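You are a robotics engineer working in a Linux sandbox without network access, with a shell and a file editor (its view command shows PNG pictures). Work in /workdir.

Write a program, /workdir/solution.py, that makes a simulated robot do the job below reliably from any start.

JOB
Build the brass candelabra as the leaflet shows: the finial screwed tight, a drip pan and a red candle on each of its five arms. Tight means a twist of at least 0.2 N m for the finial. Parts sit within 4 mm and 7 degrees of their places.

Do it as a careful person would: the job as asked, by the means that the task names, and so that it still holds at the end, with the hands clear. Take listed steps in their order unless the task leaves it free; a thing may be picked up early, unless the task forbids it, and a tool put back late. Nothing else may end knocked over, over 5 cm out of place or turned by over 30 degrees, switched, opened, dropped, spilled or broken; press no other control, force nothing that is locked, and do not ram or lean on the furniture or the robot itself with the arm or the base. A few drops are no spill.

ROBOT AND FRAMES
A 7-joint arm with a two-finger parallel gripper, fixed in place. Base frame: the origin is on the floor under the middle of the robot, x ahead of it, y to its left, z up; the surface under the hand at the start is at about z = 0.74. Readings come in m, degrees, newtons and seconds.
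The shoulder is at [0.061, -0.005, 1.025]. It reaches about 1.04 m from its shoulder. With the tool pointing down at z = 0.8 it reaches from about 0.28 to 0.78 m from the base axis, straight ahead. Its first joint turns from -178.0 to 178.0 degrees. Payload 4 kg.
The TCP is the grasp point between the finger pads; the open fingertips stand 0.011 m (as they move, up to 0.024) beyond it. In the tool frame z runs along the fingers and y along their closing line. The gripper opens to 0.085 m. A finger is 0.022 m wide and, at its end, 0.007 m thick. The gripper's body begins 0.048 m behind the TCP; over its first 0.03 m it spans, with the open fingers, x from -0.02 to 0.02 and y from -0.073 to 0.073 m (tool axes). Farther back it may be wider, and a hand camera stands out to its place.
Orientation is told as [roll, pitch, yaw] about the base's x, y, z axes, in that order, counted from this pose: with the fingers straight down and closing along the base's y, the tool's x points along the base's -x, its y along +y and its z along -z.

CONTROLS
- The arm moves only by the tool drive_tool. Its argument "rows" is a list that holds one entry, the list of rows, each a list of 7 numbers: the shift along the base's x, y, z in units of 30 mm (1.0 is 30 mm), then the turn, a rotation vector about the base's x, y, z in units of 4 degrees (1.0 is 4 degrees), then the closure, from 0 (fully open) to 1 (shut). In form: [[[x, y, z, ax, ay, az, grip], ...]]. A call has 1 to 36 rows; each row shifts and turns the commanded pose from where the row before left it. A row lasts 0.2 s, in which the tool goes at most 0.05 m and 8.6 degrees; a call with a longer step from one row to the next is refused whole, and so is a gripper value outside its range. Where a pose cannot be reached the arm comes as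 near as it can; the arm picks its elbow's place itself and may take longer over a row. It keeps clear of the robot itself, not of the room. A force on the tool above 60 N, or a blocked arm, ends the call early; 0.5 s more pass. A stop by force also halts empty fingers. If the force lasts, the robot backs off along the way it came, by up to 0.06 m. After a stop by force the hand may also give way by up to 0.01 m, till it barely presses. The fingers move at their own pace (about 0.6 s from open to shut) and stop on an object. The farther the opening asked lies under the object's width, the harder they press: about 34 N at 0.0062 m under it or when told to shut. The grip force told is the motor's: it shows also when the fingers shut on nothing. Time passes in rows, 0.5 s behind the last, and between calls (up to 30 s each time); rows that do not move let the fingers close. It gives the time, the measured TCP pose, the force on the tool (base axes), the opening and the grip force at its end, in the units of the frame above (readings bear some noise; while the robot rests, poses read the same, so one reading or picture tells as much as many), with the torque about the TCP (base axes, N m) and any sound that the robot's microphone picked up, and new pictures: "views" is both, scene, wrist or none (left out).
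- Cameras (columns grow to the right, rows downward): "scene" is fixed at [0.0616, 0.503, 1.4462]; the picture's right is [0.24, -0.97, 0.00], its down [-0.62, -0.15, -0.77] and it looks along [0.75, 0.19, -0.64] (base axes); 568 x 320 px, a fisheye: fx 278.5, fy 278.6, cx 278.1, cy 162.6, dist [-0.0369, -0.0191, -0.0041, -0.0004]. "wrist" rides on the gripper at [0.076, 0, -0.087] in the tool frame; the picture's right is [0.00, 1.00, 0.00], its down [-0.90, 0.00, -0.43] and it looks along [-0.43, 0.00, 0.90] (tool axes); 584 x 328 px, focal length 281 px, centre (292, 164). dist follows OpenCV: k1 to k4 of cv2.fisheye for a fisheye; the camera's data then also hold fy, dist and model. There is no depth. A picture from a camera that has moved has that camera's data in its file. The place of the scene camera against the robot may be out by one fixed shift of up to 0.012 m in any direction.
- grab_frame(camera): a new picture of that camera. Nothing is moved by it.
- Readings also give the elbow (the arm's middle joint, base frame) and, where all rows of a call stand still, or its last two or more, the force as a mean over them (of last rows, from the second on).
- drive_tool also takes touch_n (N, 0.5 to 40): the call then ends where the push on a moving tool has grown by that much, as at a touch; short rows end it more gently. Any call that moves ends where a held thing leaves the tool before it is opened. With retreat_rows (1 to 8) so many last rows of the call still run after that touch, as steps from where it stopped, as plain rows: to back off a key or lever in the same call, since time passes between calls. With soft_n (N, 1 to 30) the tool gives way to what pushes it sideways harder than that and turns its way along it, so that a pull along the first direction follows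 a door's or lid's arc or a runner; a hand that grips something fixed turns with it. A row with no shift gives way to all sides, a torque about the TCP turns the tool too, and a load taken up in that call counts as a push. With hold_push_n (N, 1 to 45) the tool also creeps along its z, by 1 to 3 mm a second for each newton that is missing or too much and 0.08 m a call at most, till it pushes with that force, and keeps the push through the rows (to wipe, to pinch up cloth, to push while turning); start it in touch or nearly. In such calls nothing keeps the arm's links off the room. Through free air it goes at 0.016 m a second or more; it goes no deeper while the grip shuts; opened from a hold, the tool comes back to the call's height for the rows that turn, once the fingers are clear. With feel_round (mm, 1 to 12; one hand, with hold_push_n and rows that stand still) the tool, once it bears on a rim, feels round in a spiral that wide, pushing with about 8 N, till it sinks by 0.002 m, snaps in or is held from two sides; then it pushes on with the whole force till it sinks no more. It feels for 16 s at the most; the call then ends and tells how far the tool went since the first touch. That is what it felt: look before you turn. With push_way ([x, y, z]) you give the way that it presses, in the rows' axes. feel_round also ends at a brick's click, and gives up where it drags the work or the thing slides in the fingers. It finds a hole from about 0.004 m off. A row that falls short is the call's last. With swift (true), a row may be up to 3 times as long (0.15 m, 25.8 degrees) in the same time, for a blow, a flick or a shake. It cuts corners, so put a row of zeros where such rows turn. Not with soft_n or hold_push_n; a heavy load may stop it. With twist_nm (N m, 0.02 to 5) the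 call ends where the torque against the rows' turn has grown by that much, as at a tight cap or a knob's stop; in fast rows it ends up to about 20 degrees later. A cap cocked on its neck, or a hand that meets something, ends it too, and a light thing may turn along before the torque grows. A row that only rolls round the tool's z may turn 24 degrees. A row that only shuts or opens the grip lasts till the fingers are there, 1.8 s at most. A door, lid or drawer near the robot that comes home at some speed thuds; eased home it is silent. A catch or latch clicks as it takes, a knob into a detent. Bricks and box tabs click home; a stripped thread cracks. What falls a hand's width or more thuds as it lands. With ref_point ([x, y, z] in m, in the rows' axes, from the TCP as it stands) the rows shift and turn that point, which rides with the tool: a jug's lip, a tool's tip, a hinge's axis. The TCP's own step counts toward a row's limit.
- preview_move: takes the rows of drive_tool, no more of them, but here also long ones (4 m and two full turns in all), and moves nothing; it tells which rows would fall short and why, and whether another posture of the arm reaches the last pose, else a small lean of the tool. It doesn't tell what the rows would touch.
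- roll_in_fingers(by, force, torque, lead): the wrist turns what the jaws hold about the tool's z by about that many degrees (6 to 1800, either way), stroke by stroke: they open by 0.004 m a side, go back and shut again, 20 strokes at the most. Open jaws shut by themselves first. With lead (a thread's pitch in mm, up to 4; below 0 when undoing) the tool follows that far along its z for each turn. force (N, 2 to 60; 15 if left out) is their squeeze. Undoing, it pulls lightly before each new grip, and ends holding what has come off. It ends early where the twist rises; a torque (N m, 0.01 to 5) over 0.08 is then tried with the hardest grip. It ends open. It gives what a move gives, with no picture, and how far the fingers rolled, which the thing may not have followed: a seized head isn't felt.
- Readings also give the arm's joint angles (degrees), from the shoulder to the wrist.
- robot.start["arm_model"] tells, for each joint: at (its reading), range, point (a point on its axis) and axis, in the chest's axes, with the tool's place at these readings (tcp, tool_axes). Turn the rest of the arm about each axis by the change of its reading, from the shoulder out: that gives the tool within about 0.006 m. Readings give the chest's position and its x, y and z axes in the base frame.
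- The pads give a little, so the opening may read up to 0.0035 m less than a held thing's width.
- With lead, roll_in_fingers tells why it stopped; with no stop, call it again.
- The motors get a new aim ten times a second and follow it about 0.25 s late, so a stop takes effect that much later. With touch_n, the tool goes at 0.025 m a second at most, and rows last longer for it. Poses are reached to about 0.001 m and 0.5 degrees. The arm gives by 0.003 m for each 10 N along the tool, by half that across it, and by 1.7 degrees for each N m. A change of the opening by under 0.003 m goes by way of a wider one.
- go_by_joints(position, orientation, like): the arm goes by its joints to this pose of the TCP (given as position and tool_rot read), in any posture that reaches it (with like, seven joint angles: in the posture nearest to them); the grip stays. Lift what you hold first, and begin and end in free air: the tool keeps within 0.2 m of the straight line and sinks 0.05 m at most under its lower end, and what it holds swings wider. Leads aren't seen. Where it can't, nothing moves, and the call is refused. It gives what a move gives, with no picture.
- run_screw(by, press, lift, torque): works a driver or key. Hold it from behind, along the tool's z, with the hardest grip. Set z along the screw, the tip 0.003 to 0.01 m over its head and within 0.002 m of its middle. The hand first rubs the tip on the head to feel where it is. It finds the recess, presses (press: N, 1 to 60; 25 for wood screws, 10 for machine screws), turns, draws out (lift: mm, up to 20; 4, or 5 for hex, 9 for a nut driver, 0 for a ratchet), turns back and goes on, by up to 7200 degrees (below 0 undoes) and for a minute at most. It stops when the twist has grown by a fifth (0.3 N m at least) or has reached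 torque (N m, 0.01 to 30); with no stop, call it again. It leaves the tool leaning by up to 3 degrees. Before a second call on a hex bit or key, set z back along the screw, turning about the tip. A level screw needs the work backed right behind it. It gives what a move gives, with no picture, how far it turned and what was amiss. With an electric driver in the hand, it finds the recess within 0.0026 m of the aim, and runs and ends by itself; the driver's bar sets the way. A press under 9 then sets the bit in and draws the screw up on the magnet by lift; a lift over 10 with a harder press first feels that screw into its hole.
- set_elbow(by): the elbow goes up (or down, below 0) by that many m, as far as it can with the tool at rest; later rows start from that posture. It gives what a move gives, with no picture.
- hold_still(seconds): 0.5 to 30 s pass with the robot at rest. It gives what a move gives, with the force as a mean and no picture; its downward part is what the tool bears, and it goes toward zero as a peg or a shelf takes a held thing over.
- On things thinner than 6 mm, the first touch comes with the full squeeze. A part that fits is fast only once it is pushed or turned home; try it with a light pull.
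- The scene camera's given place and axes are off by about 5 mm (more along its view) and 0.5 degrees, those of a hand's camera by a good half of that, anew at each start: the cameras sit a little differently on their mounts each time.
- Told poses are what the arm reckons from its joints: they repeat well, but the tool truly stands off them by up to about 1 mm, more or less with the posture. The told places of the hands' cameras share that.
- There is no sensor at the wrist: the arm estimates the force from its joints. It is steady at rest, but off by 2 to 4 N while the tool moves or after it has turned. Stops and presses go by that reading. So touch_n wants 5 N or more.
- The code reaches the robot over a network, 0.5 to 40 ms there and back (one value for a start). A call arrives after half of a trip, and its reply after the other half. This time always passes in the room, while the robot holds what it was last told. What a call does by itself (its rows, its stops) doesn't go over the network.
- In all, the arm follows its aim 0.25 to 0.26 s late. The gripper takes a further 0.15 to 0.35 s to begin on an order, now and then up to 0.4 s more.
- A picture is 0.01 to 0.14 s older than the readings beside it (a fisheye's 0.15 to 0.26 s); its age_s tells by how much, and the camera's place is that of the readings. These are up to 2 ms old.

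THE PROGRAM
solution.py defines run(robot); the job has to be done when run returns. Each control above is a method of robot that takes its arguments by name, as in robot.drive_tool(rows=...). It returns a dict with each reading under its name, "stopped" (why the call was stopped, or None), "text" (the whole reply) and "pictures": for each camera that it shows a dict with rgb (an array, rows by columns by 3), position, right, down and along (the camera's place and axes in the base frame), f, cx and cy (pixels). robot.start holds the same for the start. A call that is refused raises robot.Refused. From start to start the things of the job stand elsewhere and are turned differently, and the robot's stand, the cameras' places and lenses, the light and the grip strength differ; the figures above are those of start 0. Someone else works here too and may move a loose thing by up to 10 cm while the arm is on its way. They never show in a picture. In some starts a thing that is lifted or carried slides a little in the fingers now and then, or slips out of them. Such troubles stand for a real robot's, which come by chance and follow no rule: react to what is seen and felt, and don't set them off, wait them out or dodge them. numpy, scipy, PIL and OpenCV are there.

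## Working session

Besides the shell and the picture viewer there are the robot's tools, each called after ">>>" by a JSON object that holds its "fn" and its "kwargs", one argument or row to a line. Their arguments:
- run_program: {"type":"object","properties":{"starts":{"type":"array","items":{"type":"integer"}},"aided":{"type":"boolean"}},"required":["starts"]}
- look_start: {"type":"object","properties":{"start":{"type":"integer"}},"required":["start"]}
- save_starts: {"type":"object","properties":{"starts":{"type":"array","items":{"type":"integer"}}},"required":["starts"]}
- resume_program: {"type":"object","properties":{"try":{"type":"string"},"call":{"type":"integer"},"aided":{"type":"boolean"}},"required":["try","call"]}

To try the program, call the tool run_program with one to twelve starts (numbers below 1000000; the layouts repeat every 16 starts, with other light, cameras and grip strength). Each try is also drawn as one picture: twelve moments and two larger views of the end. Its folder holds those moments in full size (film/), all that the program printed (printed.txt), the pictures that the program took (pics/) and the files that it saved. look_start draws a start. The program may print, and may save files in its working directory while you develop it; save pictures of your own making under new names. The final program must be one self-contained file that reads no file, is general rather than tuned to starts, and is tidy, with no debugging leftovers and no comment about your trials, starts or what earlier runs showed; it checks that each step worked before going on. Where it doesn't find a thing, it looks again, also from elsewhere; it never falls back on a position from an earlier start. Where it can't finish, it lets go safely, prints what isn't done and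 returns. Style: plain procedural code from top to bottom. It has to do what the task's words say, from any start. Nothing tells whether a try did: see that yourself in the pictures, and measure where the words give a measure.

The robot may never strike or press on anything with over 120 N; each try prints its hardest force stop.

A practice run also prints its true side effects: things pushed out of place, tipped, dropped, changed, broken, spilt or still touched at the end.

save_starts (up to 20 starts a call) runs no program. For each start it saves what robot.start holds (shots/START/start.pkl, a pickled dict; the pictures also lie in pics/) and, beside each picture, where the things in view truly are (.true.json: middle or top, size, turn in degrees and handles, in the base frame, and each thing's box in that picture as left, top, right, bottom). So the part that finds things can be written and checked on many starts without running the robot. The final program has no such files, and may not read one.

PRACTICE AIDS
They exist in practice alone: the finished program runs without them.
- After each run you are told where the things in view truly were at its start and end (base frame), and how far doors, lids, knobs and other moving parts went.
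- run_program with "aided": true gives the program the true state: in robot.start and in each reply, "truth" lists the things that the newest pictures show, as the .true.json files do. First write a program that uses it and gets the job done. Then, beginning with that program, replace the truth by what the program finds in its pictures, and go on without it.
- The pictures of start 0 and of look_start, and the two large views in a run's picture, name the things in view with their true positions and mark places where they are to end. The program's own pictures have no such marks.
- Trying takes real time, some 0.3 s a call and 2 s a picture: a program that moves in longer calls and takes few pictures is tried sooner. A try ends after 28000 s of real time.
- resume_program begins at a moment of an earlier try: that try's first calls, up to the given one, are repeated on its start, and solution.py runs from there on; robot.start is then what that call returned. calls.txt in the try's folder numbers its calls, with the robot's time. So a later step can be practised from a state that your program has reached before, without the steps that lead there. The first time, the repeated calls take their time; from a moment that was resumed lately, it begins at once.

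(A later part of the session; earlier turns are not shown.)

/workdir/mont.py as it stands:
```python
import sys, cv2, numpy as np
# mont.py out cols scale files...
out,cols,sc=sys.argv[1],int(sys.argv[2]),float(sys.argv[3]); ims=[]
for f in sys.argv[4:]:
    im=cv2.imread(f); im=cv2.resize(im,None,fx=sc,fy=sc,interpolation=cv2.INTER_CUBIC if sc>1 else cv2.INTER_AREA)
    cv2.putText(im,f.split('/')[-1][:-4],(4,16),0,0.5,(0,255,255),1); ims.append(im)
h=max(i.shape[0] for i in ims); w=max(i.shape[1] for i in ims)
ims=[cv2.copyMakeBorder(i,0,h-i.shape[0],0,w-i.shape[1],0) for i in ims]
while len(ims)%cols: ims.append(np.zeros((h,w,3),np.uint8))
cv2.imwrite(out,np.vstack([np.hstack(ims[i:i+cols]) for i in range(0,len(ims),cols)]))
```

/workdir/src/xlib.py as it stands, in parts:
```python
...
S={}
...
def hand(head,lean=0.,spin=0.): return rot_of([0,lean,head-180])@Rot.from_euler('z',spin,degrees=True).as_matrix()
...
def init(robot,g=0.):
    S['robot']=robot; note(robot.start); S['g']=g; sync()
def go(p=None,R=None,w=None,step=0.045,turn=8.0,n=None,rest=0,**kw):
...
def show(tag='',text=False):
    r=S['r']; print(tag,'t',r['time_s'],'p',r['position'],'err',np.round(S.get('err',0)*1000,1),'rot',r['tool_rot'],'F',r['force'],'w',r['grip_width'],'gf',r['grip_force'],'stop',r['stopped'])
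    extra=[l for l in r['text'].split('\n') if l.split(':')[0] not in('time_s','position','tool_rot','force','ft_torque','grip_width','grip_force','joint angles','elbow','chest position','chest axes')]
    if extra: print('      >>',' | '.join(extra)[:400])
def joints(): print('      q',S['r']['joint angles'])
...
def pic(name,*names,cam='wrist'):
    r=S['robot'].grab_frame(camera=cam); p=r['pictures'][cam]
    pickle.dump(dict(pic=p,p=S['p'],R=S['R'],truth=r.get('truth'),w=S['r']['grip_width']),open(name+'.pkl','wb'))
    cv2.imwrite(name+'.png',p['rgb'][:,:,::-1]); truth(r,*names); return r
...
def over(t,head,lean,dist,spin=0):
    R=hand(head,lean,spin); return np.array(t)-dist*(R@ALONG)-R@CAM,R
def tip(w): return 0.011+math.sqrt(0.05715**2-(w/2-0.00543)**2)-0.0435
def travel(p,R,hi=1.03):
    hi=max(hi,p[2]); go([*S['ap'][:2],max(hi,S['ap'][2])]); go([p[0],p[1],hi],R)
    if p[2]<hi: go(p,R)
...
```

View /workdir/v/m_wrist0.png

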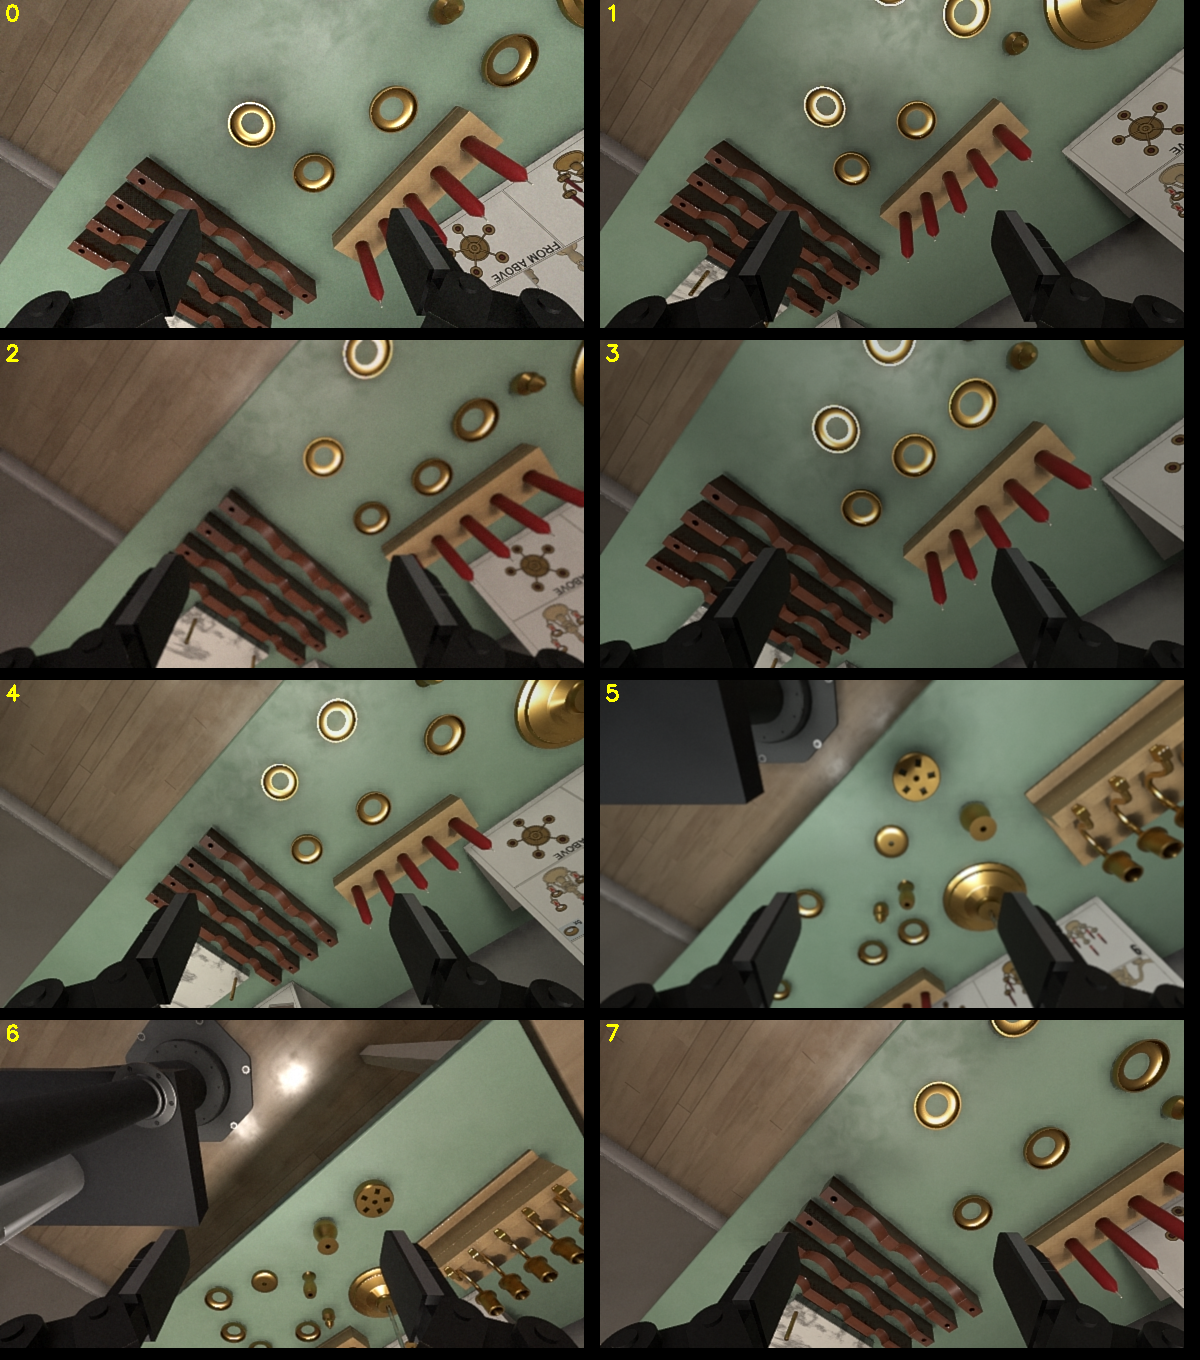

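```bash
cd /workdir && python mont.py v/t.png 2 1.3 runs/007_start0/r0.png runs/007_start0/r1.png runs/007_start0/r2.png runs/007_start0/r3.png runs/007_start0/r4.png runs/007_start0/r5.png runs/004_start0/arms.png runs/004_start0/arms2.png; cat runs/007_start0/calls.txt | sed -n 45,70p; ls runs/004_start0 runs/003_start0
```

```text
45 52.0 s drive_tool
46 52.7 s drive_tool
47 53.4 s drive_tool
48 53.4 s grab_frame
49 55.1 s drive_tool
50 55.1 s grab_frame
51 65.8 s drive_tool
52 65.8 s grab_frame
53 66.8 s drive_tool
54 66.9 s grab_frame
55 67.6 s drive_tool
56 69.3 s drive_tool
57 69.3 s grab_frame
58 70.6 s drive_tool
59 71.3 s drive_tool
60 72.1 s drive_tool
61 73.2 s drive_tool
62 73.2 s grab_frame
63 74.3 s drive_tool
64 75.8 s drive_tool
65 76.8 s drive_tool
66 76.8 s grab_frame
67 77.7 s drive_tool
68 78.5 s drive_tool
69 81.2 s drive_tool
70 81.2 s grab_frame
runs/003_start0:
a0.pkl
a0.png
b0.pkl
b0.png
b1.pkl
b1.png
b2.pkl
b2.png
c0.pkl
c0.png
c1.pkl
c1.png
calls.txt
film
film.png
pics
printed.txt
solution.py

runs/004_start0:
arms.pkl
arms.png
arms2.pkl
arms2.png
arms3.pkl
arms3.png
calls.txt
candle.pkl
candle.png
cover.pkl
cover.png
film
film.png
foot.pkl
foot.png
hub.pkl
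hub.png
hub2.pkl
hub2.png
pan.pkl
pan.png
pics
printed.txt
rod.pkl
rod.png
slim.pkl
slim.png
solution.py
thick.pkl
thick.png
```

View /workdir/v/t.png

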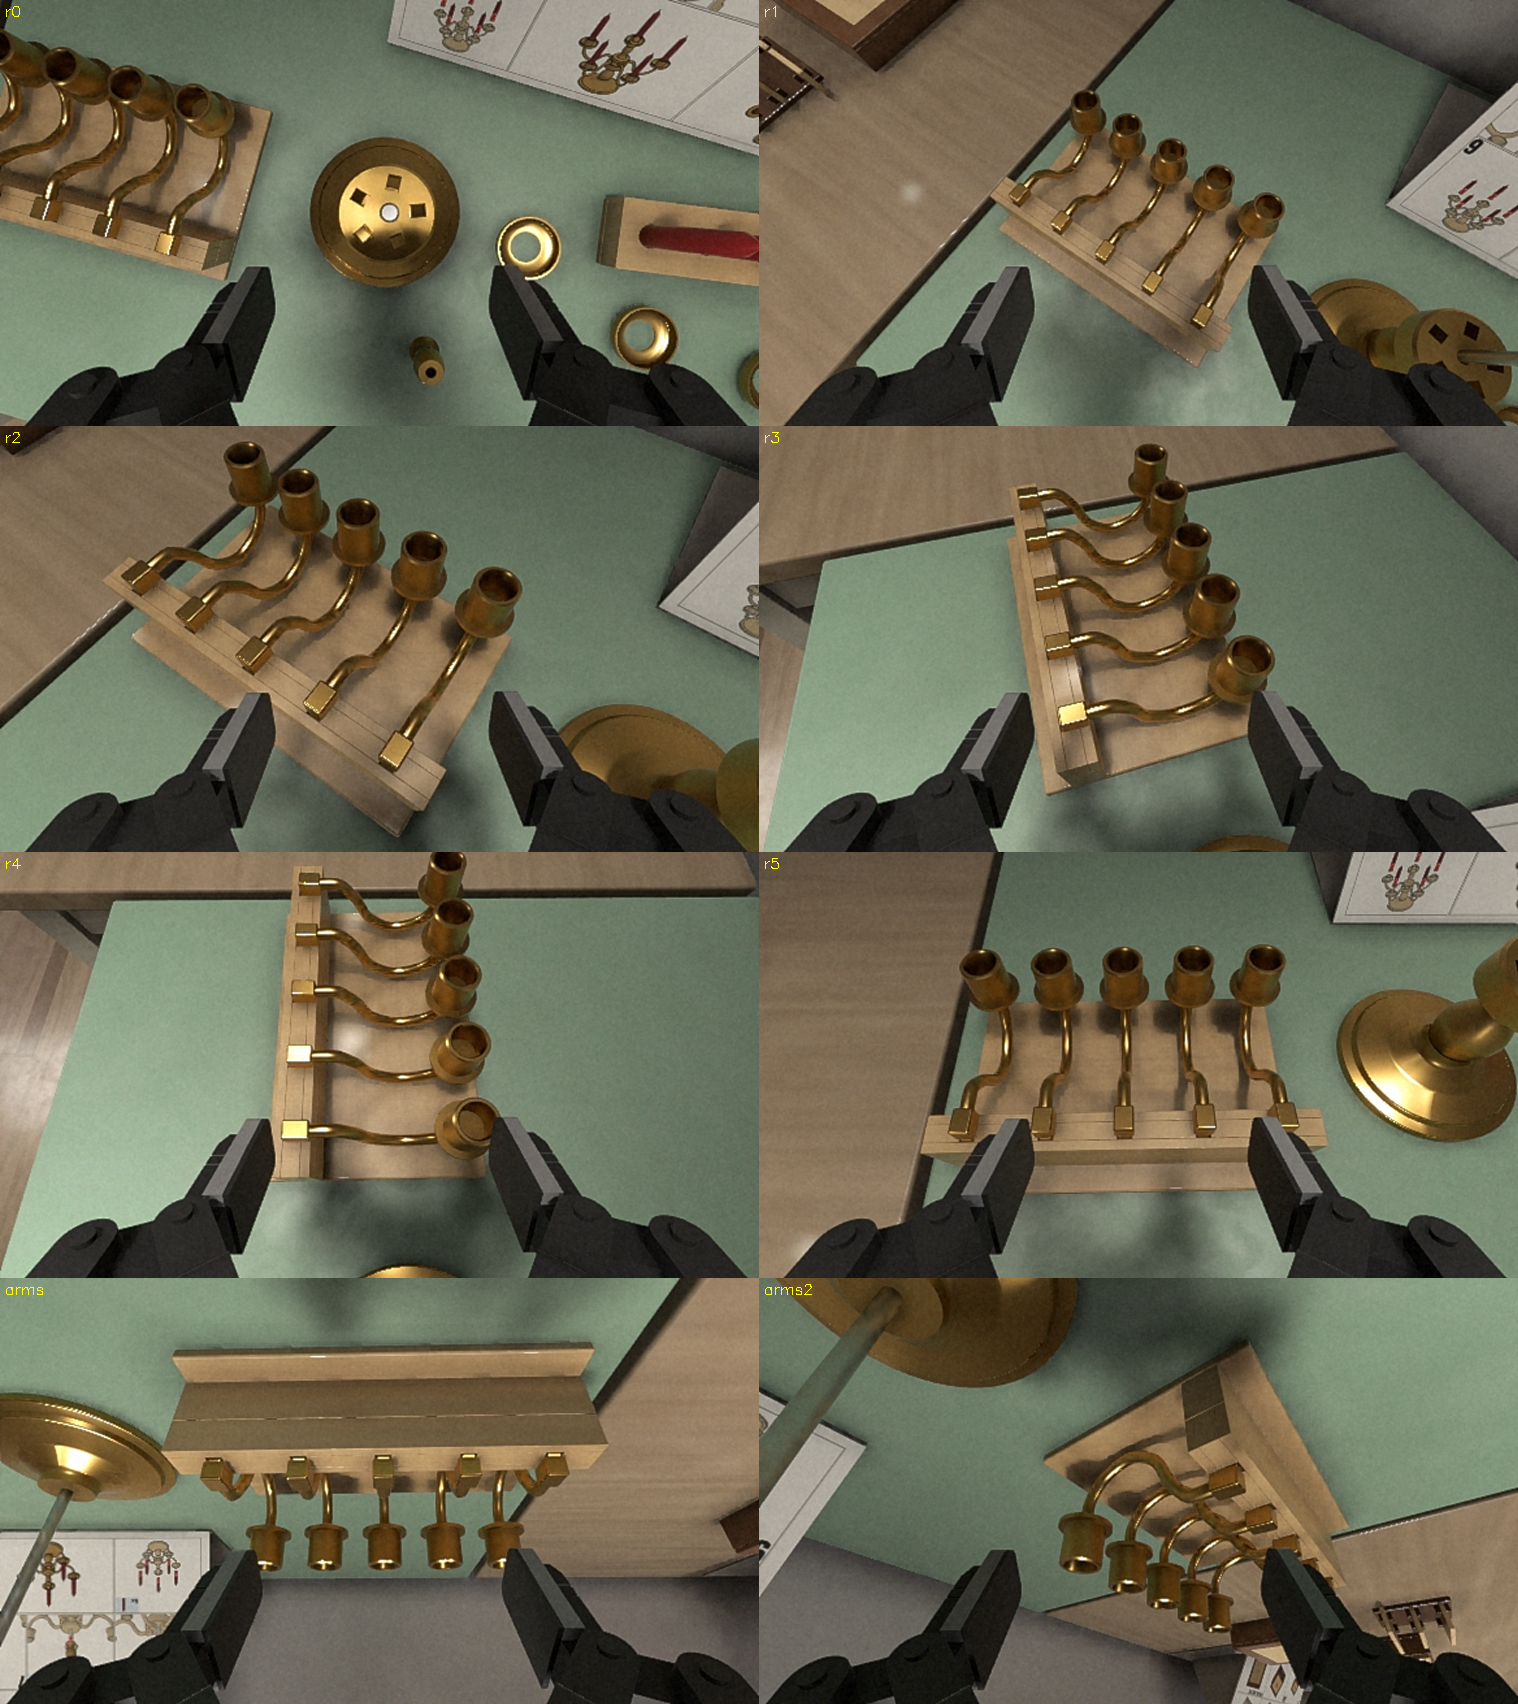

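```bash
cd /workdir && cat > src/x6.py <<'EOF'
ROD=np.array([0.3029,0.5753])
ARMS=np.array([(147.9,630.1),(114,662.8),(80.2,695.3),(46.2,728.2),(12.5,760.9)])/1000+[0.0011,-0.0002]
def frame(yaw,droop=0): return Rot.from_euler('yz',[droop,yaw],degrees=True).as_matrix()
def run(robot):
    init(robot); sock=48.6
    for k in range(2):
        A=frame(46,3.8); o=np.array([*ARMS[k],0.8005]); lean=50
        Rl=hand(0,lean)   # tool in arm frame
        corner=np.array([0.003,0,0.0018])
        pl=corner-Rl[:,2]*tip(0.011)+Rl[:,0]*0.011
        travel(o+A@pl+[0,0,0.06],A@Rl,1.0); go(w=0.032); show('above'); joints(); pic(f'a{k}_0')
        go(o+A@pl+[0,0,0.015]); go(o+A@pl,touch_n=10); show('down'); joints(); pic(f'a{k}_1','arm')
        go(w=0,rest=2); show('shut'); pic(f'a{k}_2','arm')
        Rl=A.T@S['R']; pl=A.T@(S['p']-o)
        go(S['p']+[0,0,0.04],step=0.01); show('lift'); pic(f'a{k}_3','arm')
        go(S['p']+[0,0,0.14]); show('lift'); joints(); pic(f'a{k}_4','arm')
        B=frame(sock); q=np.array([*ROD,0.853])+B@[0.019,0,0]
        go(q+B@pl+[0,0,0.115],B@Rl); show('hover'); joints(); pic(f'a{k}_5','arm')
        go(q+B@pl+[0,0,0.035],step=0.015); show('low'); joints(); pic(f'a{k}_6','arm')
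        r=go(q+B@pl+[0,0,0.001],touch_n=8); show('insert'); joints(); pic(f'a{k}_7','arm','hub')
        if S['p'][2]>(q+B@pl)[2]+0.004:
            r=go(n=2,hold_push_n=8,feel_round=3,push_way=[0,0,-1]); show('feel'); print(S['p']-(q+B@pl)); pic(f'a{k}_8','arm','hub')
        c=np.array([*ROD,0]); p0=S['p'].copy(); R1=S['R'].copy()
        for i in range(1,7):
            T=frame(12*i); go(c+T@(p0-c),T@R1,n=2); show('turn')
        joints(); pic(f'a{k}_9','arm','hub','foot')
        go(w=0.03,rest=3); show('open'); pic(f'a{k}_10','arm','hub')
        go(S['p']+[0,0,0.11]); show('away'); joints()
    travel(*over([0.15,0.65,0.80],46,25,0.2),1.0); pic('rack0')
    travel(*over([0.13,0.64,0.80],46,35,0.17),0.9); pic('rack1')
    travel(*over([*ROD,0.853],62,25,0.22),1.0); pic('hub0','arm')
EOF
cat src/xlib.py src/x6.py > solution.py
```

```text
(no output)
```

>>> {"fn": "resume_program", "kwargs": {
  "try": "runs/007_start0",
  "call": 61,
  "aided": true
}}

```text
start 0: the program ran to its end; ended at 160 s after 74 calls; force stops 0; side effects: none; picture: runs/008_start0/film.png
truly, at the start (base frame, m): candelabra foot middle [0.303, 0.576, 0.837], turned -55.0 degrees; thick baluster middle [0.188, 0.428, 0.767], turned -45.0 degrees; five socket hub middle [0.134, 0.475, 0.751], turned -66.0 degrees; hub cover middle [0.232, 0.335, 0.745], turned -24.0 degrees; slim baluster middle [0.275, 0.446, 0.762], turned -39.0 degrees; candelabra arm middle [0.054, 0.802, 0.791], turned 46.0 degrees; drip pan middle [0.401, 0.487, 0.745], turned -68.0 degrees; dinner candle middle [0.489, 0.453, 0.803], turned -36.0 degrees; candelabra arm middle [0.088, 0.769, 0.791], turned 46.0 degrees; drip pan middle [0.455, 0.367, 0.745], turned -60.0 degrees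; dinner candle middle [0.528, 0.426, 0.803], turned -36.0 degrees; candelabra arm middle [0.122, 0.737, 0.791], turned 46.0 degrees; drip pan middle [0.539, 0.275, 0.745], turned -63.0 degrees; dinner candle middle [0.566, 0.398, 0.803], turned -36.0 degrees; candelabra arm middle [0.155, 0.704, 0.791], turned 46.0 degrees; drip pan middle [0.31, 0.288, 0.745], turned -46.0 degrees
truly, at the end (base frame, m): candelabra foot middle [0.303, 0.576, 0.837], turned -55.0 degrees; thick baluster middle [0.303, 0.576, 0.803], turned -46.0 degrees; five socket hub middle [0.303, 0.576, 0.843], turned 74.0 degrees; slim baluster middle [0.275, 0.446, 0.762], turned -39.0 degrees; candelabra arm middle [0.054, 0.802, 0.791], turned 46.0 degrees; drip pan middle [0.401, 0.487, 0.745], turned -68.0 degrees; dinner candle middle [0.489, 0.453, 0.803], turned -36.0 degrees; candelabra arm middle [0.087, 0.769, 0.791], turned 46.0 degrees; drip pan middle [0.455, 0.367, 0.745], turned -60.0 degrees; dinner candle middle [0.528, 0.426, 0.803], turned -36.0 degrees; candelabra arm middle [0.121, 0.736, 0.791], turned 46.0 degrees; drip pan middle [0.539, 0.275, 0.745], turned -63.0 degrees; candelabra arm middle [0.342, 0.668, 0.752], turned 177.0 degrees; candelabra arm middle [0.239, 0.619, 0.843], turned 146.0 degrees; drip pan middle [0.472, 0.198, 0.745], turned -47.0 degrees; finial middle [0.351, 0.403, 0.76], turned 125.0 degrees
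     >> joints allow a turn about the tool's z of: [120.0, -280.0]
turn t 143.4 p [0.3039, 0.5849, 0.8976] err [ 0.3 -0.6  0.1] rot [1.0, 50.6, -80.1] F [-1.5, 3.6, 5.4] w 0.0119 gf 33.6 stop None
      >> joints allow a turn about the tool's z of: [120.0, -260.0]
turn t 144.3 p [0.302, 0.585, 0.8979] err [ 0.5 -0.5  0.4] rot [1.0, 50.5, -68.2] F [-0.7, 4.3, 7.5] w 0.0119 gf 33.1 stop None
      >> joints allow a turn about the tool's z of: [120.0, -240.0]
turn t 145.3 p [0.2997, 0.5847, 0.8974] err [ 0.3 -0.3 -0.1] rot [1.0, 50.5, -56.6] F [-1.9, 2.5, 6.8] w 0.0119 gf 33.8 stop None
      >> joints allow a turn about the tool's z of: [120.0, -230.0]
      q [81.7, 67.0, 72.8, 89.4, 72.3, -103.5, -55.5]
      T candelabra foot [0.303, 0.576, 0.837] yaw -55.0 tilt 0 [0.74, 0.934]
      T five socket hub [0.303, 0.576, 0.842] yaw 73.0 tilt 1 [0.831, 0.854]
      T hub cover [0.232, 0.335, 0.745] yaw -24.0 tilt 0 [0.74, 0.751]
      T candelabra arm [0.054, 0.802, 0.791] yaw 46.0 tilt 4 [0.749, 0.833]
      T candelabra arm [0.087, 0.769, 0.791] yaw 46.0 tilt 3 [0.749, 0.833]
      T candelabra arm [0.121, 0.736, 0.791] yaw 46.0 tilt 4 [0.749, 0.833]
      T candelabra arm [0.267, 0.638, 0.857] yaw 123.0 tilt 10 [0.808, 0.906]
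open t 147.4 p [0.2997, 0.5847, 0.8974] err [ 0.2 -0.2 -0.1] rot [1.2, 50.5, -56.5] F [-1.8, 0.1, -0.3] w 0.0304 gf 0.1 stop None
      >> mean force: [-1.42, 0.31, 0.03] | joints allow a turn about the tool's z of: [120.0, -230.0] | heard: thud
      T five socket hub [0.303, 0.576, 0.843] yaw 74.0 tilt 2 [0.83, 0.855]
      T hub cover [0.232, 0.335, 0.745] yaw -24.0 tilt 0 [0.74, 0.751]
      T candelabra arm [0.054, 0.802, 0.791] yaw 46.0 tilt 4 [0.749, 0.833]
      T candelabra arm [0.087, 0.769, 0.791] yaw 46.0 tilt 3 [0.749, 0.833]
      T candelabra arm [0.121, 0.736, 0.791] yaw 46.0 tilt 4 [0.749, 0.833]
      T candelabra arm [0.342, 0.668, 0.752] yaw 177.0 tilt 86 [0.725, 0.779]
away t 148.6 p [0.3006, 0.583, 1.0031] err [ 0.9 -1.7 -4.3] rot [0.2, 50.0, -56.8] F [0.6, -0.1, -2.2] w 0.0304 gf 0.0 stop None
      >> joints allow a turn about the tool's z of: [110.0, -240.0]
      q [80.5, 53.9, 70.5, 82.9, 84.0, -101.1, -64.9]
      T candelabra arm [0.054, 0.802, 0.791] yaw 46.0 tilt 4 [0.749, 0.833]
      T candelabra arm [0.087, 0.769, 0.791] yaw 46.0 tilt 3 [0.749, 0.833]
      T candelabra arm [0.121, 0.736, 0.791] yaw 46.0 tilt 4 [0.749, 0.833]
      T candelabra arm [0.342, 0.668, 0.752] yaw 177.0 tilt 86 [0.725, 0.779]
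```

```bash
cd /workdir && grep -v "joints allow" runs/008_start0/printed.txt | grep -v "T hub cover" | cut -c1-220; grep -n "stopped\|heard\|since" runs/008_start0/printed.txt | cut -c1-300
```

```text
above t 80.2 p [0.1438, 0.6256, 0.8869] err [-0.2  0.8 -0.3] rot [0.0, 46.1, -133.9] F [0.7, -1.3, -1.9] w 0.0315 gf 0.0 stop None
      q [100.9, 40.3, 3.6, 100.7, 78.8, 33.4, -119.8]
down t 82.2 p [0.1439, 0.6247, 0.8272] err [-0.2 -0.1  0.1] rot [0.1, 46.1, -133.8] F [0.4, -0.5, 2.3] w 0.0315 gf 0.0 stop None
      q [102.9, 47.0, 6.7, 102.2, 89.7, 30.6, -134.5]
      T candelabra arm [0.054, 0.802, 0.791] yaw 46.0 tilt 4 [0.748, 0.833]
      T candelabra arm [0.088, 0.769, 0.791] yaw 46.0 tilt 4 [0.748, 0.833]
      T candelabra arm [0.122, 0.737, 0.791] yaw 46.0 tilt 4 [0.749, 0.833]
      T candelabra arm [0.155, 0.704, 0.791] yaw 46.0 tilt 4 [0.749, 0.833]
shut t 84.4 p [0.1438, 0.6247, 0.8272] err [-0.2 -0.1  0.1] rot [0.0, 46.1, -133.9] F [1.0, -0.6, 2.0] w 0.0119 gf 34.7 stop None
      T candelabra arm [0.054, 0.802, 0.791] yaw 46.0 tilt 4 [0.748, 0.833]
      T candelabra arm [0.088, 0.769, 0.791] yaw 46.0 tilt 4 [0.749, 0.833]
      T candelabra arm [0.122, 0.737, 0.791] yaw 46.0 tilt 4 [0.749, 0.833]
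      T candelabra arm [0.155, 0.704, 0.791] yaw 46.0 tilt 4 [0.749, 0.833]
lift t 85.9 p [0.1439, 0.6252, 0.8674] err [0.1 0.5 0.2] rot [0.0, 46.0, -133.9] F [0.1, -1.0, -1.5] w 0.0119 gf 33.9 stop None
      T candelabra arm [0.054, 0.802, 0.791] yaw 46.0 tilt 4 [0.749, 0.833]
      T candelabra arm [0.087, 0.769, 0.791] yaw 46.0 tilt 4 [0.749, 0.833]
      T candelabra arm [0.121, 0.737, 0.791] yaw 46.0 tilt 4 [0.749, 0.833]
      T candelabra arm [0.155, 0.704, 0.791] yaw 46.0 tilt 4 [0.749, 0.833]
lift t 87.4 p [0.1441, 0.6249, 1.0073] err [ 0.2 -0.3 -0.1] rot [0.0, 46.0, -133.9] F [-0.8, 0.6, -1.4] w 0.0119 gf 33.4 stop None
      q [95.2, 29.4, -4.8, 93.3, 61.1, 43.7, -94.2]
      T candelabra arm [0.054, 0.802, 0.791] yaw 46.0 tilt 4 [0.749, 0.833]
      T candelabra arm [0.087, 0.769, 0.791] yaw 46.0 tilt 4 [0.749, 0.833]
      T candelabra arm [0.121, 0.737, 0.791] yaw 46.0 tilt 4 [0.749, 0.833]
      T candelabra arm [0.155, 0.704, 0.791] yaw 46.0 tilt 4 [0.749, 0.833]
hover t 88.8 p [0.3088, 0.5825, 0.9934] err [-0.5 -0.3 -0.8] rot [0.4, 49.6, -130.7] F [-0.2, -0.1, -0.6] w 0.0119 gf 34.1 stop None
      q [81.2, 25.5, 6.0, 106.4, 82.6, 18.6, -102.1]
      T candelabra arm [0.054, 0.802, 0.791] yaw 46.0 tilt 4 [0.749, 0.833]
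      T candelabra arm [0.087, 0.769, 0.791] yaw 46.0 tilt 4 [0.749, 0.833]
      T candelabra arm [0.121, 0.737, 0.791] yaw 46.0 tilt 4 [0.749, 0.833]
      T candelabra arm [0.155, 0.704, 0.791] yaw 46.0 tilt 4 [0.749, 0.833]
low t 90.6 p [0.3089, 0.5823, 0.9137] err [-0.4 -0.5 -0.5] rot [-0.1, 49.7, -131.3] F [0.2, -0.7, 0.3] w 0.0119 gf 33.6 stop None
      q [78.4, 34.2, 2.2, 111.1, 118.1, 22.7, -139.9]
      T candelabra arm [0.054, 0.802, 0.791] yaw 46.0 tilt 4 [0.749, 0.833]
      T candelabra arm [0.087, 0.769, 0.791] yaw 46.0 tilt 4 [0.749, 0.833]
      T candelabra arm [0.121, 0.737, 0.791] yaw 46.0 tilt 4 [0.749, 0.833]
      T candelabra arm [0.155, 0.704, 0.791] yaw 46.0 tilt 4 [0.749, 0.833]
insert t 92.5 p [0.3092, 0.5835, 0.8797] err [-0.1  0.7 -0.5] rot [-0.1, 49.7, -131.3] F [-0.8, 0.9, 1.0] w 0.0119 gf 34.0 stop None
      q [75.8, 38.6, -1.5, 112.0, 126.2, 27.3, -147.9]
      T five socket hub [0.303, 0.576, 0.842] yaw -23.0 tilt 0 [0.831, 0.853]
      T candelabra arm [0.054, 0.802, 0.791] yaw 46.0 tilt 4 [0.749, 0.833]
      T candelabra arm [0.087, 0.769, 0.791] yaw 46.0 tilt 4 [0.749, 0.833]
      T candelabra arm [0.121, 0.737, 0.791] yaw 46.0 tilt 4 [0.749, 0.833]
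      T candelabra arm [0.155, 0.704, 0.791] yaw 46.0 tilt 4 [0.749, 0.833]
turn t 93.5 p [0.3071, 0.585, 0.8803] err [-0.3  0.4  0.6] rot [0.0, 49.8, -119.1] F [-0.5, 0.6, -2.9] w 0.0119 gf 33.9 stop None
turn t 94.4 p [0.305, 0.5854, 0.8797] err [-0.3  0.  -0. ] rot [0.2, 49.7, -107.0] F [0.6, 0.6, -1.8] w 0.0119 gf 33.5 stop None
turn t 95.3 p [0.3031, 0.5856, 0.8793] err [-0.1 -0.  -0.4] rot [-0.3, 49.6, -95.6] F [-0.4, 1.0, -1.3] w 0.0119 gf 33.3 stop None
turn t 96.3 p [0.3014, 0.5856, 0.8795] err [ 0.4  0.1 -0.2] rot [0.0, 49.5, -83.2] F [0.9, 1.5, -1.5] w 0.0119 gf 33.9 stop None
turn t 97.2 p [0.299, 0.5852, 0.8793] err [ 0.1  0.3 -0.4] rot [0.3, 49.6, -71.1] F [1.9, 1.7, -0.7] w 0.0119 gf 33.6 stop None
turn t 98.1 p [0.2976, 0.5838, 0.8801] err [ 0.6 -0.   0.4] rot [0.1, 49.7, -58.9] F [1.0, 2.7, -2.4] w 0.0119 gf 34.0 stop None
      q [19.0, 60.0, -52.1, 88.5, 170.8, -29.3, -96.8]
      T candelabra foot [0.303, 0.576, 0.837] yaw -55.0 tilt 0 [0.74, 0.934]
      T five socket hub [0.303, 0.575, 0.842] yaw 49.0 tilt 0 [0.831, 0.853]
      T candelabra arm [0.054, 0.802, 0.791] yaw 46.0 tilt 4 [0.749, 0.833]
      T candelabra arm [0.087, 0.769, 0.791] yaw 46.0 tilt 4 [0.749, 0.833]
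      T candelabra arm [0.121, 0.737, 0.791] yaw 46.0 tilt 4 [0.749, 0.833]
      T candelabra arm [0.155, 0.704, 0.791] yaw 46.0 tilt 4 [0.749, 0.833]
open t 99.9 p [0.2966, 0.5835, 0.8802] err [-0.6 -0.3  0.4] rot [0.1, 49.7, -59.0] F [-0.4, 1.1, 0.3] w 0.0304 gf 0.1 stop None
      T five socket hub [0.303, 0.576, 0.843] yaw 49.0 tilt 3 [0.83, 0.856]
      T candelabra arm [0.054, 0.802, 0.791] yaw 46.0 tilt 4 [0.749, 0.833]
      T candelabra arm [0.087, 0.769, 0.791] yaw 46.0 tilt 4 [0.749, 0.833]
      T candelabra arm [0.121, 0.737, 0.791] yaw 46.0 tilt 4 [0.749, 0.833]
      T candelabra arm [0.155, 0.704, 0.791] yaw 46.0 tilt 4 [0.749, 0.833]
away t 101.0 p [0.2969, 0.5831, 0.9903] err [ 0.3 -0.4  0.1] rot [0.1, 49.5, -59.0] F [-0.6, -0.1, -2.2] w 0.0304 gf 0.0 stop None
      q [24.3, 44.2, -40.3, 83.5, 152.1, -43.8, -92.3]
above t 110.8 p [0.1154, 0.6547, 0.9803] err [0. 0. 0.] rot [0.0, 46.2, -131.8] F [-0.7, 0.2, -0.3] w 0.0325 gf 0.0 stop None
      q [137.0, 85.9, 118.8, 91.4, 91.7, -72.6, -175.4]
down t 113.2 p [0.1107, 0.6578, 0.8267] err [ 0.5  0.3 -0.4] rot [0.0, 46.2, -131.8] F [-0.5, 1.2, 0.5] w 0.0325 gf 0.0 stop None
      q [141.5, 90.5, 95.9, 96.9, 86.9, -49.8, -175.4]
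      T candelabra arm [0.054, 0.802, 0.791] yaw 46.0 tilt 4 [0.749, 0.833]
      T candelabra arm [0.087, 0.769, 0.791] yaw 46.0 tilt 4 [0.749, 0.833]
      T candelabra arm [0.121, 0.737, 0.791] yaw 46.0 tilt 4 [0.749, 0.833]
      T candelabra arm [0.155, 0.704, 0.791] yaw 46.0 tilt 4 [0.749, 0.833]
shut t 115.0 p [0.1105, 0.6577, 0.8267] err [ 0.2  0.1 -0.3] rot [0.1, 46.2, -131.9] F [-0.9, 1.0, 0.7] w 0.0119 gf 33.1 stop None
      T candelabra arm [0.054, 0.802, 0.791] yaw 46.0 tilt 4 [0.749, 0.833]
      T candelabra arm [0.087, 0.769, 0.791] yaw 46.0 tilt 4 [0.749, 0.833]
      T candelabra arm [0.121, 0.737, 0.791] yaw 46.0 tilt 4 [0.749, 0.833]
      T candelabra arm [0.154, 0.705, 0.791] yaw 47.0 tilt 3 [0.749, 0.833]
lift t 116.3 p [0.1108, 0.6577, 0.8667] err [0.3 0.  0. ] rot [0.0, 46.0, -131.9] F [-0.6, -0.9, -3.5] w 0.0119 gf 33.9 stop None
      T candelabra arm [0.054, 0.802, 0.791] yaw 46.0 tilt 4 [0.749, 0.833]
      T candelabra arm [0.087, 0.769, 0.791] yaw 46.0 tilt 3 [0.749, 0.833]
      T candelabra arm [0.121, 0.736, 0.791] yaw 46.0 tilt 4 [0.749, 0.833]
      T candelabra arm [0.153, 0.705, 0.831] yaw 48.0 tilt 3 [0.789, 0.873]
lift t 117.2 p [0.1112, 0.6577, 0.9104] err [  0.4   0.  -96.3] rot [0.1, 46.0, -131.8] F [0.4, 0.3, -2.3] w 0.0119 gf 33.1 stop None
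      q [140.3, 86.3, 106.2, 94.7, 92.1, -59.9, -175.8]
      T candelabra arm [0.054, 0.802, 0.791] yaw 46.0 tilt 4 [0.749, 0.833]
      T candelabra arm [0.087, 0.769, 0.791] yaw 46.0 tilt 3 [0.749, 0.833]
      T candelabra arm [0.121, 0.736, 0.791] yaw 46.0 tilt 4 [0.749, 0.833]
      T candelabra arm [0.154, 0.705, 0.875] yaw 48.0 tilt 3 [0.832, 0.917]
hover t 119.0 p [0.3092, 0.5831, 0.9936] err [-0.8 -0.1 -0.1] rot [0.4, 49.9, -128.9] F [-0.6, -1.3, -2.3] w 0.0119 gf 33.4 stop None
      q [122.6, 73.4, 108.1, 108.7, 77.4, -63.9, -133.2]
      T candelabra arm [0.054, 0.802, 0.791] yaw 46.0 tilt 4 [0.749, 0.833]
      T candelabra arm [0.087, 0.769, 0.791] yaw 46.0 tilt 3 [0.749, 0.833]
      T candelabra arm [0.121, 0.736, 0.791] yaw 46.0 tilt 4 [0.749, 0.833]
      T candelabra arm [0.351, 0.634, 0.962] yaw 51.0 tilt 1 [0.923, 1.001]
low t 120.7 p [0.3096, 0.5828, 0.9136] err [-0.4 -0.4 -0.1] rot [-0.1, 50.1, -129.4] F [1.0, 0.1, -1.3] w 0.0119 gf 34.2 stop None
      q [122.2, 81.5, 101.3, 113.7, 65.3, -61.8, -128.7]
      T candelabra arm [0.054, 0.802, 0.791] yaw 46.0 tilt 4 [0.749, 0.833]
      T candelabra arm [0.087, 0.769, 0.791] yaw 46.0 tilt 3 [0.749, 0.833]
      T candelabra arm [0.121, 0.736, 0.791] yaw 46.0 tilt 4 [0.749, 0.833]
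      T candelabra arm [0.351, 0.634, 0.882] yaw 51.0 tilt 1 [0.843, 0.921]
insert t 122.4 p [0.3099, 0.5832, 0.8988] err [-0.1  0.  19.1] rot [-0.2, 50.2, -129.4] F [-2.0, 0.4, 0.0] w 0.0119 gf 33.5 stop stopped in row 1: the force on the tool changed by as much as was asked; the commanded pose
      q [122.1, 82.9, 99.9, 114.1, 63.0, -61.3, -128.1]
      T five socket hub [0.303, 0.576, 0.843] yaw 16.0 tilt 3 [0.829, 0.856]
      T candelabra arm [0.054, 0.802, 0.791] yaw 46.0 tilt 4 [0.749, 0.833]
      T candelabra arm [0.087, 0.769, 0.791] yaw 46.0 tilt 3 [0.749, 0.833]
      T candelabra arm [0.121, 0.736, 0.791] yaw 46.0 tilt 4 [0.749, 0.833]
      T candelabra arm [0.351, 0.635, 0.867] yaw 51.0 tilt 1 [0.828, 0.906]
feel t 139.5 p [0.311, 0.5816, 0.8975] err [ 1.1 -1.6 -1.3] rot [0.0, 50.9, -130.0] F [-0.7, 4.9, 6.5] w 0.0119 gf 34.4 stop None
[ 0.00104658 -0.00155709  0.01880297]
      T five socket hub [0.303, 0.575, 0.842] yaw 17.0 tilt 0 [0.831, 0.853]
      T candelabra arm [0.054, 0.802, 0.791] yaw 46.0 tilt 4 [0.749, 0.833]
      T candelabra arm [0.087, 0.769, 0.791] yaw 46.0 tilt 3 [0.749, 0.833]
      T candelabra arm [0.121, 0.736, 0.791] yaw 46.0 tilt 4 [0.749, 0.833]
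      T candelabra arm [0.352, 0.631, 0.86] yaw 50.0 tilt 7 [0.813, 0.906]
turn t 140.5 p [0.3089, 0.5826, 0.8977] err [-0.6 -0.5  0.2] rot [0.6, 50.8, -116.6] F [-2.1, 1.9, 7.7] w 0.0119 gf 33.3 stop None
turn t 141.4 p [0.3075, 0.5839, 0.8977] err [-0.2 -0.4  0.2] rot [0.5, 50.5, -104.7] F [-5.8, 1.0, 6.9] w 0.0119 gf 34.0 stop None
turn t 142.3 p [0.3057, 0.5844, 0.8977] err [-0.  -0.8  0.2] rot [0.9, 50.5, -92.4] F [-2.1, 0.9, 6.9] w 0.0119 gf 33.7 stop None
turn t 143.4 p [0.3039, 0.5849, 0.8976] err [ 0.3 -0.6  0.1] rot [1.0, 50.6, -80.1] F [-1.5, 3.6, 5.4] w 0.0119 gf 33.6 stop None
turn t 144.3 p [0.302, 0.585, 0.8979] err [ 0.5 -0.5  0.4] rot [1.0, 50.5, -68.2] F [-0.7, 4.3, 7.5] w 0.0119 gf 33.1 stop None
turn t 145.3 p [0.2997, 0.5847, 0.8974] err [ 0.3 -0.3 -0.1] rot [1.0, 50.5, -56.6] F [-1.9, 2.5, 6.8] w 0.0119 gf 33.8 stop None
      q [81.7, 67.0, 72.8, 89.4, 72.3, -103.5, -55.5]
      T candelabra foot [0.303, 0.576, 0.837] yaw -55.0 tilt 0 [0.74, 0.934]
      T five socket hub [0.303, 0.576, 0.842] yaw 73.0 tilt 1 [0.831, 0.854]
      T candelabra arm [0.054, 0.802, 0.791] yaw 46.0 tilt 4 [0.749, 0.833]
      T candelabra arm [0.087, 0.769, 0.791] yaw 46.0 tilt 3 [0.749, 0.833]
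      T candelabra arm [0.121, 0.736, 0.791] yaw 46.0 tilt 4 [0.749, 0.833]
      T candelabra arm [0.267, 0.638, 0.857] yaw 123.0 tilt 10 [0.808, 0.906]
open t 147.4 p [0.2997, 0.5847, 0.8974] err [ 0.2 -0.2 -0.1] rot [1.2, 50.5, -56.5] F [-1.8, 0.1, -0.3] w 0.0304 gf 0.1 stop None
      T five socket hub [0.303, 0.576, 0.843] yaw 74.0 tilt 2 [0.83, 0.855]
      T candelabra arm [0.054, 0.802, 0.791] yaw 46.0 tilt 4 [0.749, 0.833]
      T candelabra arm [0.087, 0.769, 0.791] yaw 46.0 tilt 3 [0.749, 0.833]
      T candelabra arm [0.121, 0.736, 0.791] yaw 46.0 tilt 4 [0.749, 0.833]
      T candelabra arm [0.342, 0.668, 0.752] yaw 177.0 tilt 86 [0.725, 0.779]
away t 148.6 p [0.3006, 0.583, 1.0031] err [ 0.9 -1.7 -4.3] rot [0.2, 50.0, -56.8] F [0.6, -0.1, -2.2] w 0.0304 gf 0.0 stop None
      q [80.5, 53.9, 70.5, 82.9, 84.0, -101.1, -64.9]
      T candelabra arm [0.054, 0.802, 0.791] yaw 46.0 tilt 4 [0.749, 0.833]
      T candelabra arm [0.087, 0.769, 0.791] yaw 46.0 tilt 3 [0.749, 0.833]
      T candelabra arm [0.121, 0.736, 0.791] yaw 46.0 tilt 4 [0.749, 0.833]
      T candelabra arm [0.342, 0.668, 0.752] yaw 177.0 tilt 86 [0.725, 0.779]
127:insert t 122.4 p [0.3099, 0.5832, 0.8988] err [-0.1  0.  19.1] rot [-0.2, 50.2, -129.4] F [-2.0, 0.4, 0.0] w 0.0119 gf 33.5 stop stopped in row 1: the force on the tool changed by as much as was asked; the commanded pose now lies on the row's line, as far along as the tool got
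128:      >> joints allow a turn about the tool's z of: [290.0, -350.0] | stopped in row 1: the force on the tool changed by as much as was asked; the commanded pose now lies on the row's line, as far along as the tool got
137:      >> mean force: [-0.69, 0.54, 6.8] | joints allow a turn about the tool's z of: [290.0, -350.0] | the tool went since the first touch: [0.0013, -0.0012, -0.001]
166:      >> mean force: [-1.42, 0.31, 0.03] | joints allow a turn about the tool's z of: [120.0, -230.0] | heard: thud
```

```bash
cd /workdir && R=runs/008_start0; python mont.py v/t.png 3 1.0 $R/a0_{0,1,2,3,4,5,6,7,9}.png $R/a1_{2,4,6,7,9}.png $R/rack1.png
```

```text
(no output)
```

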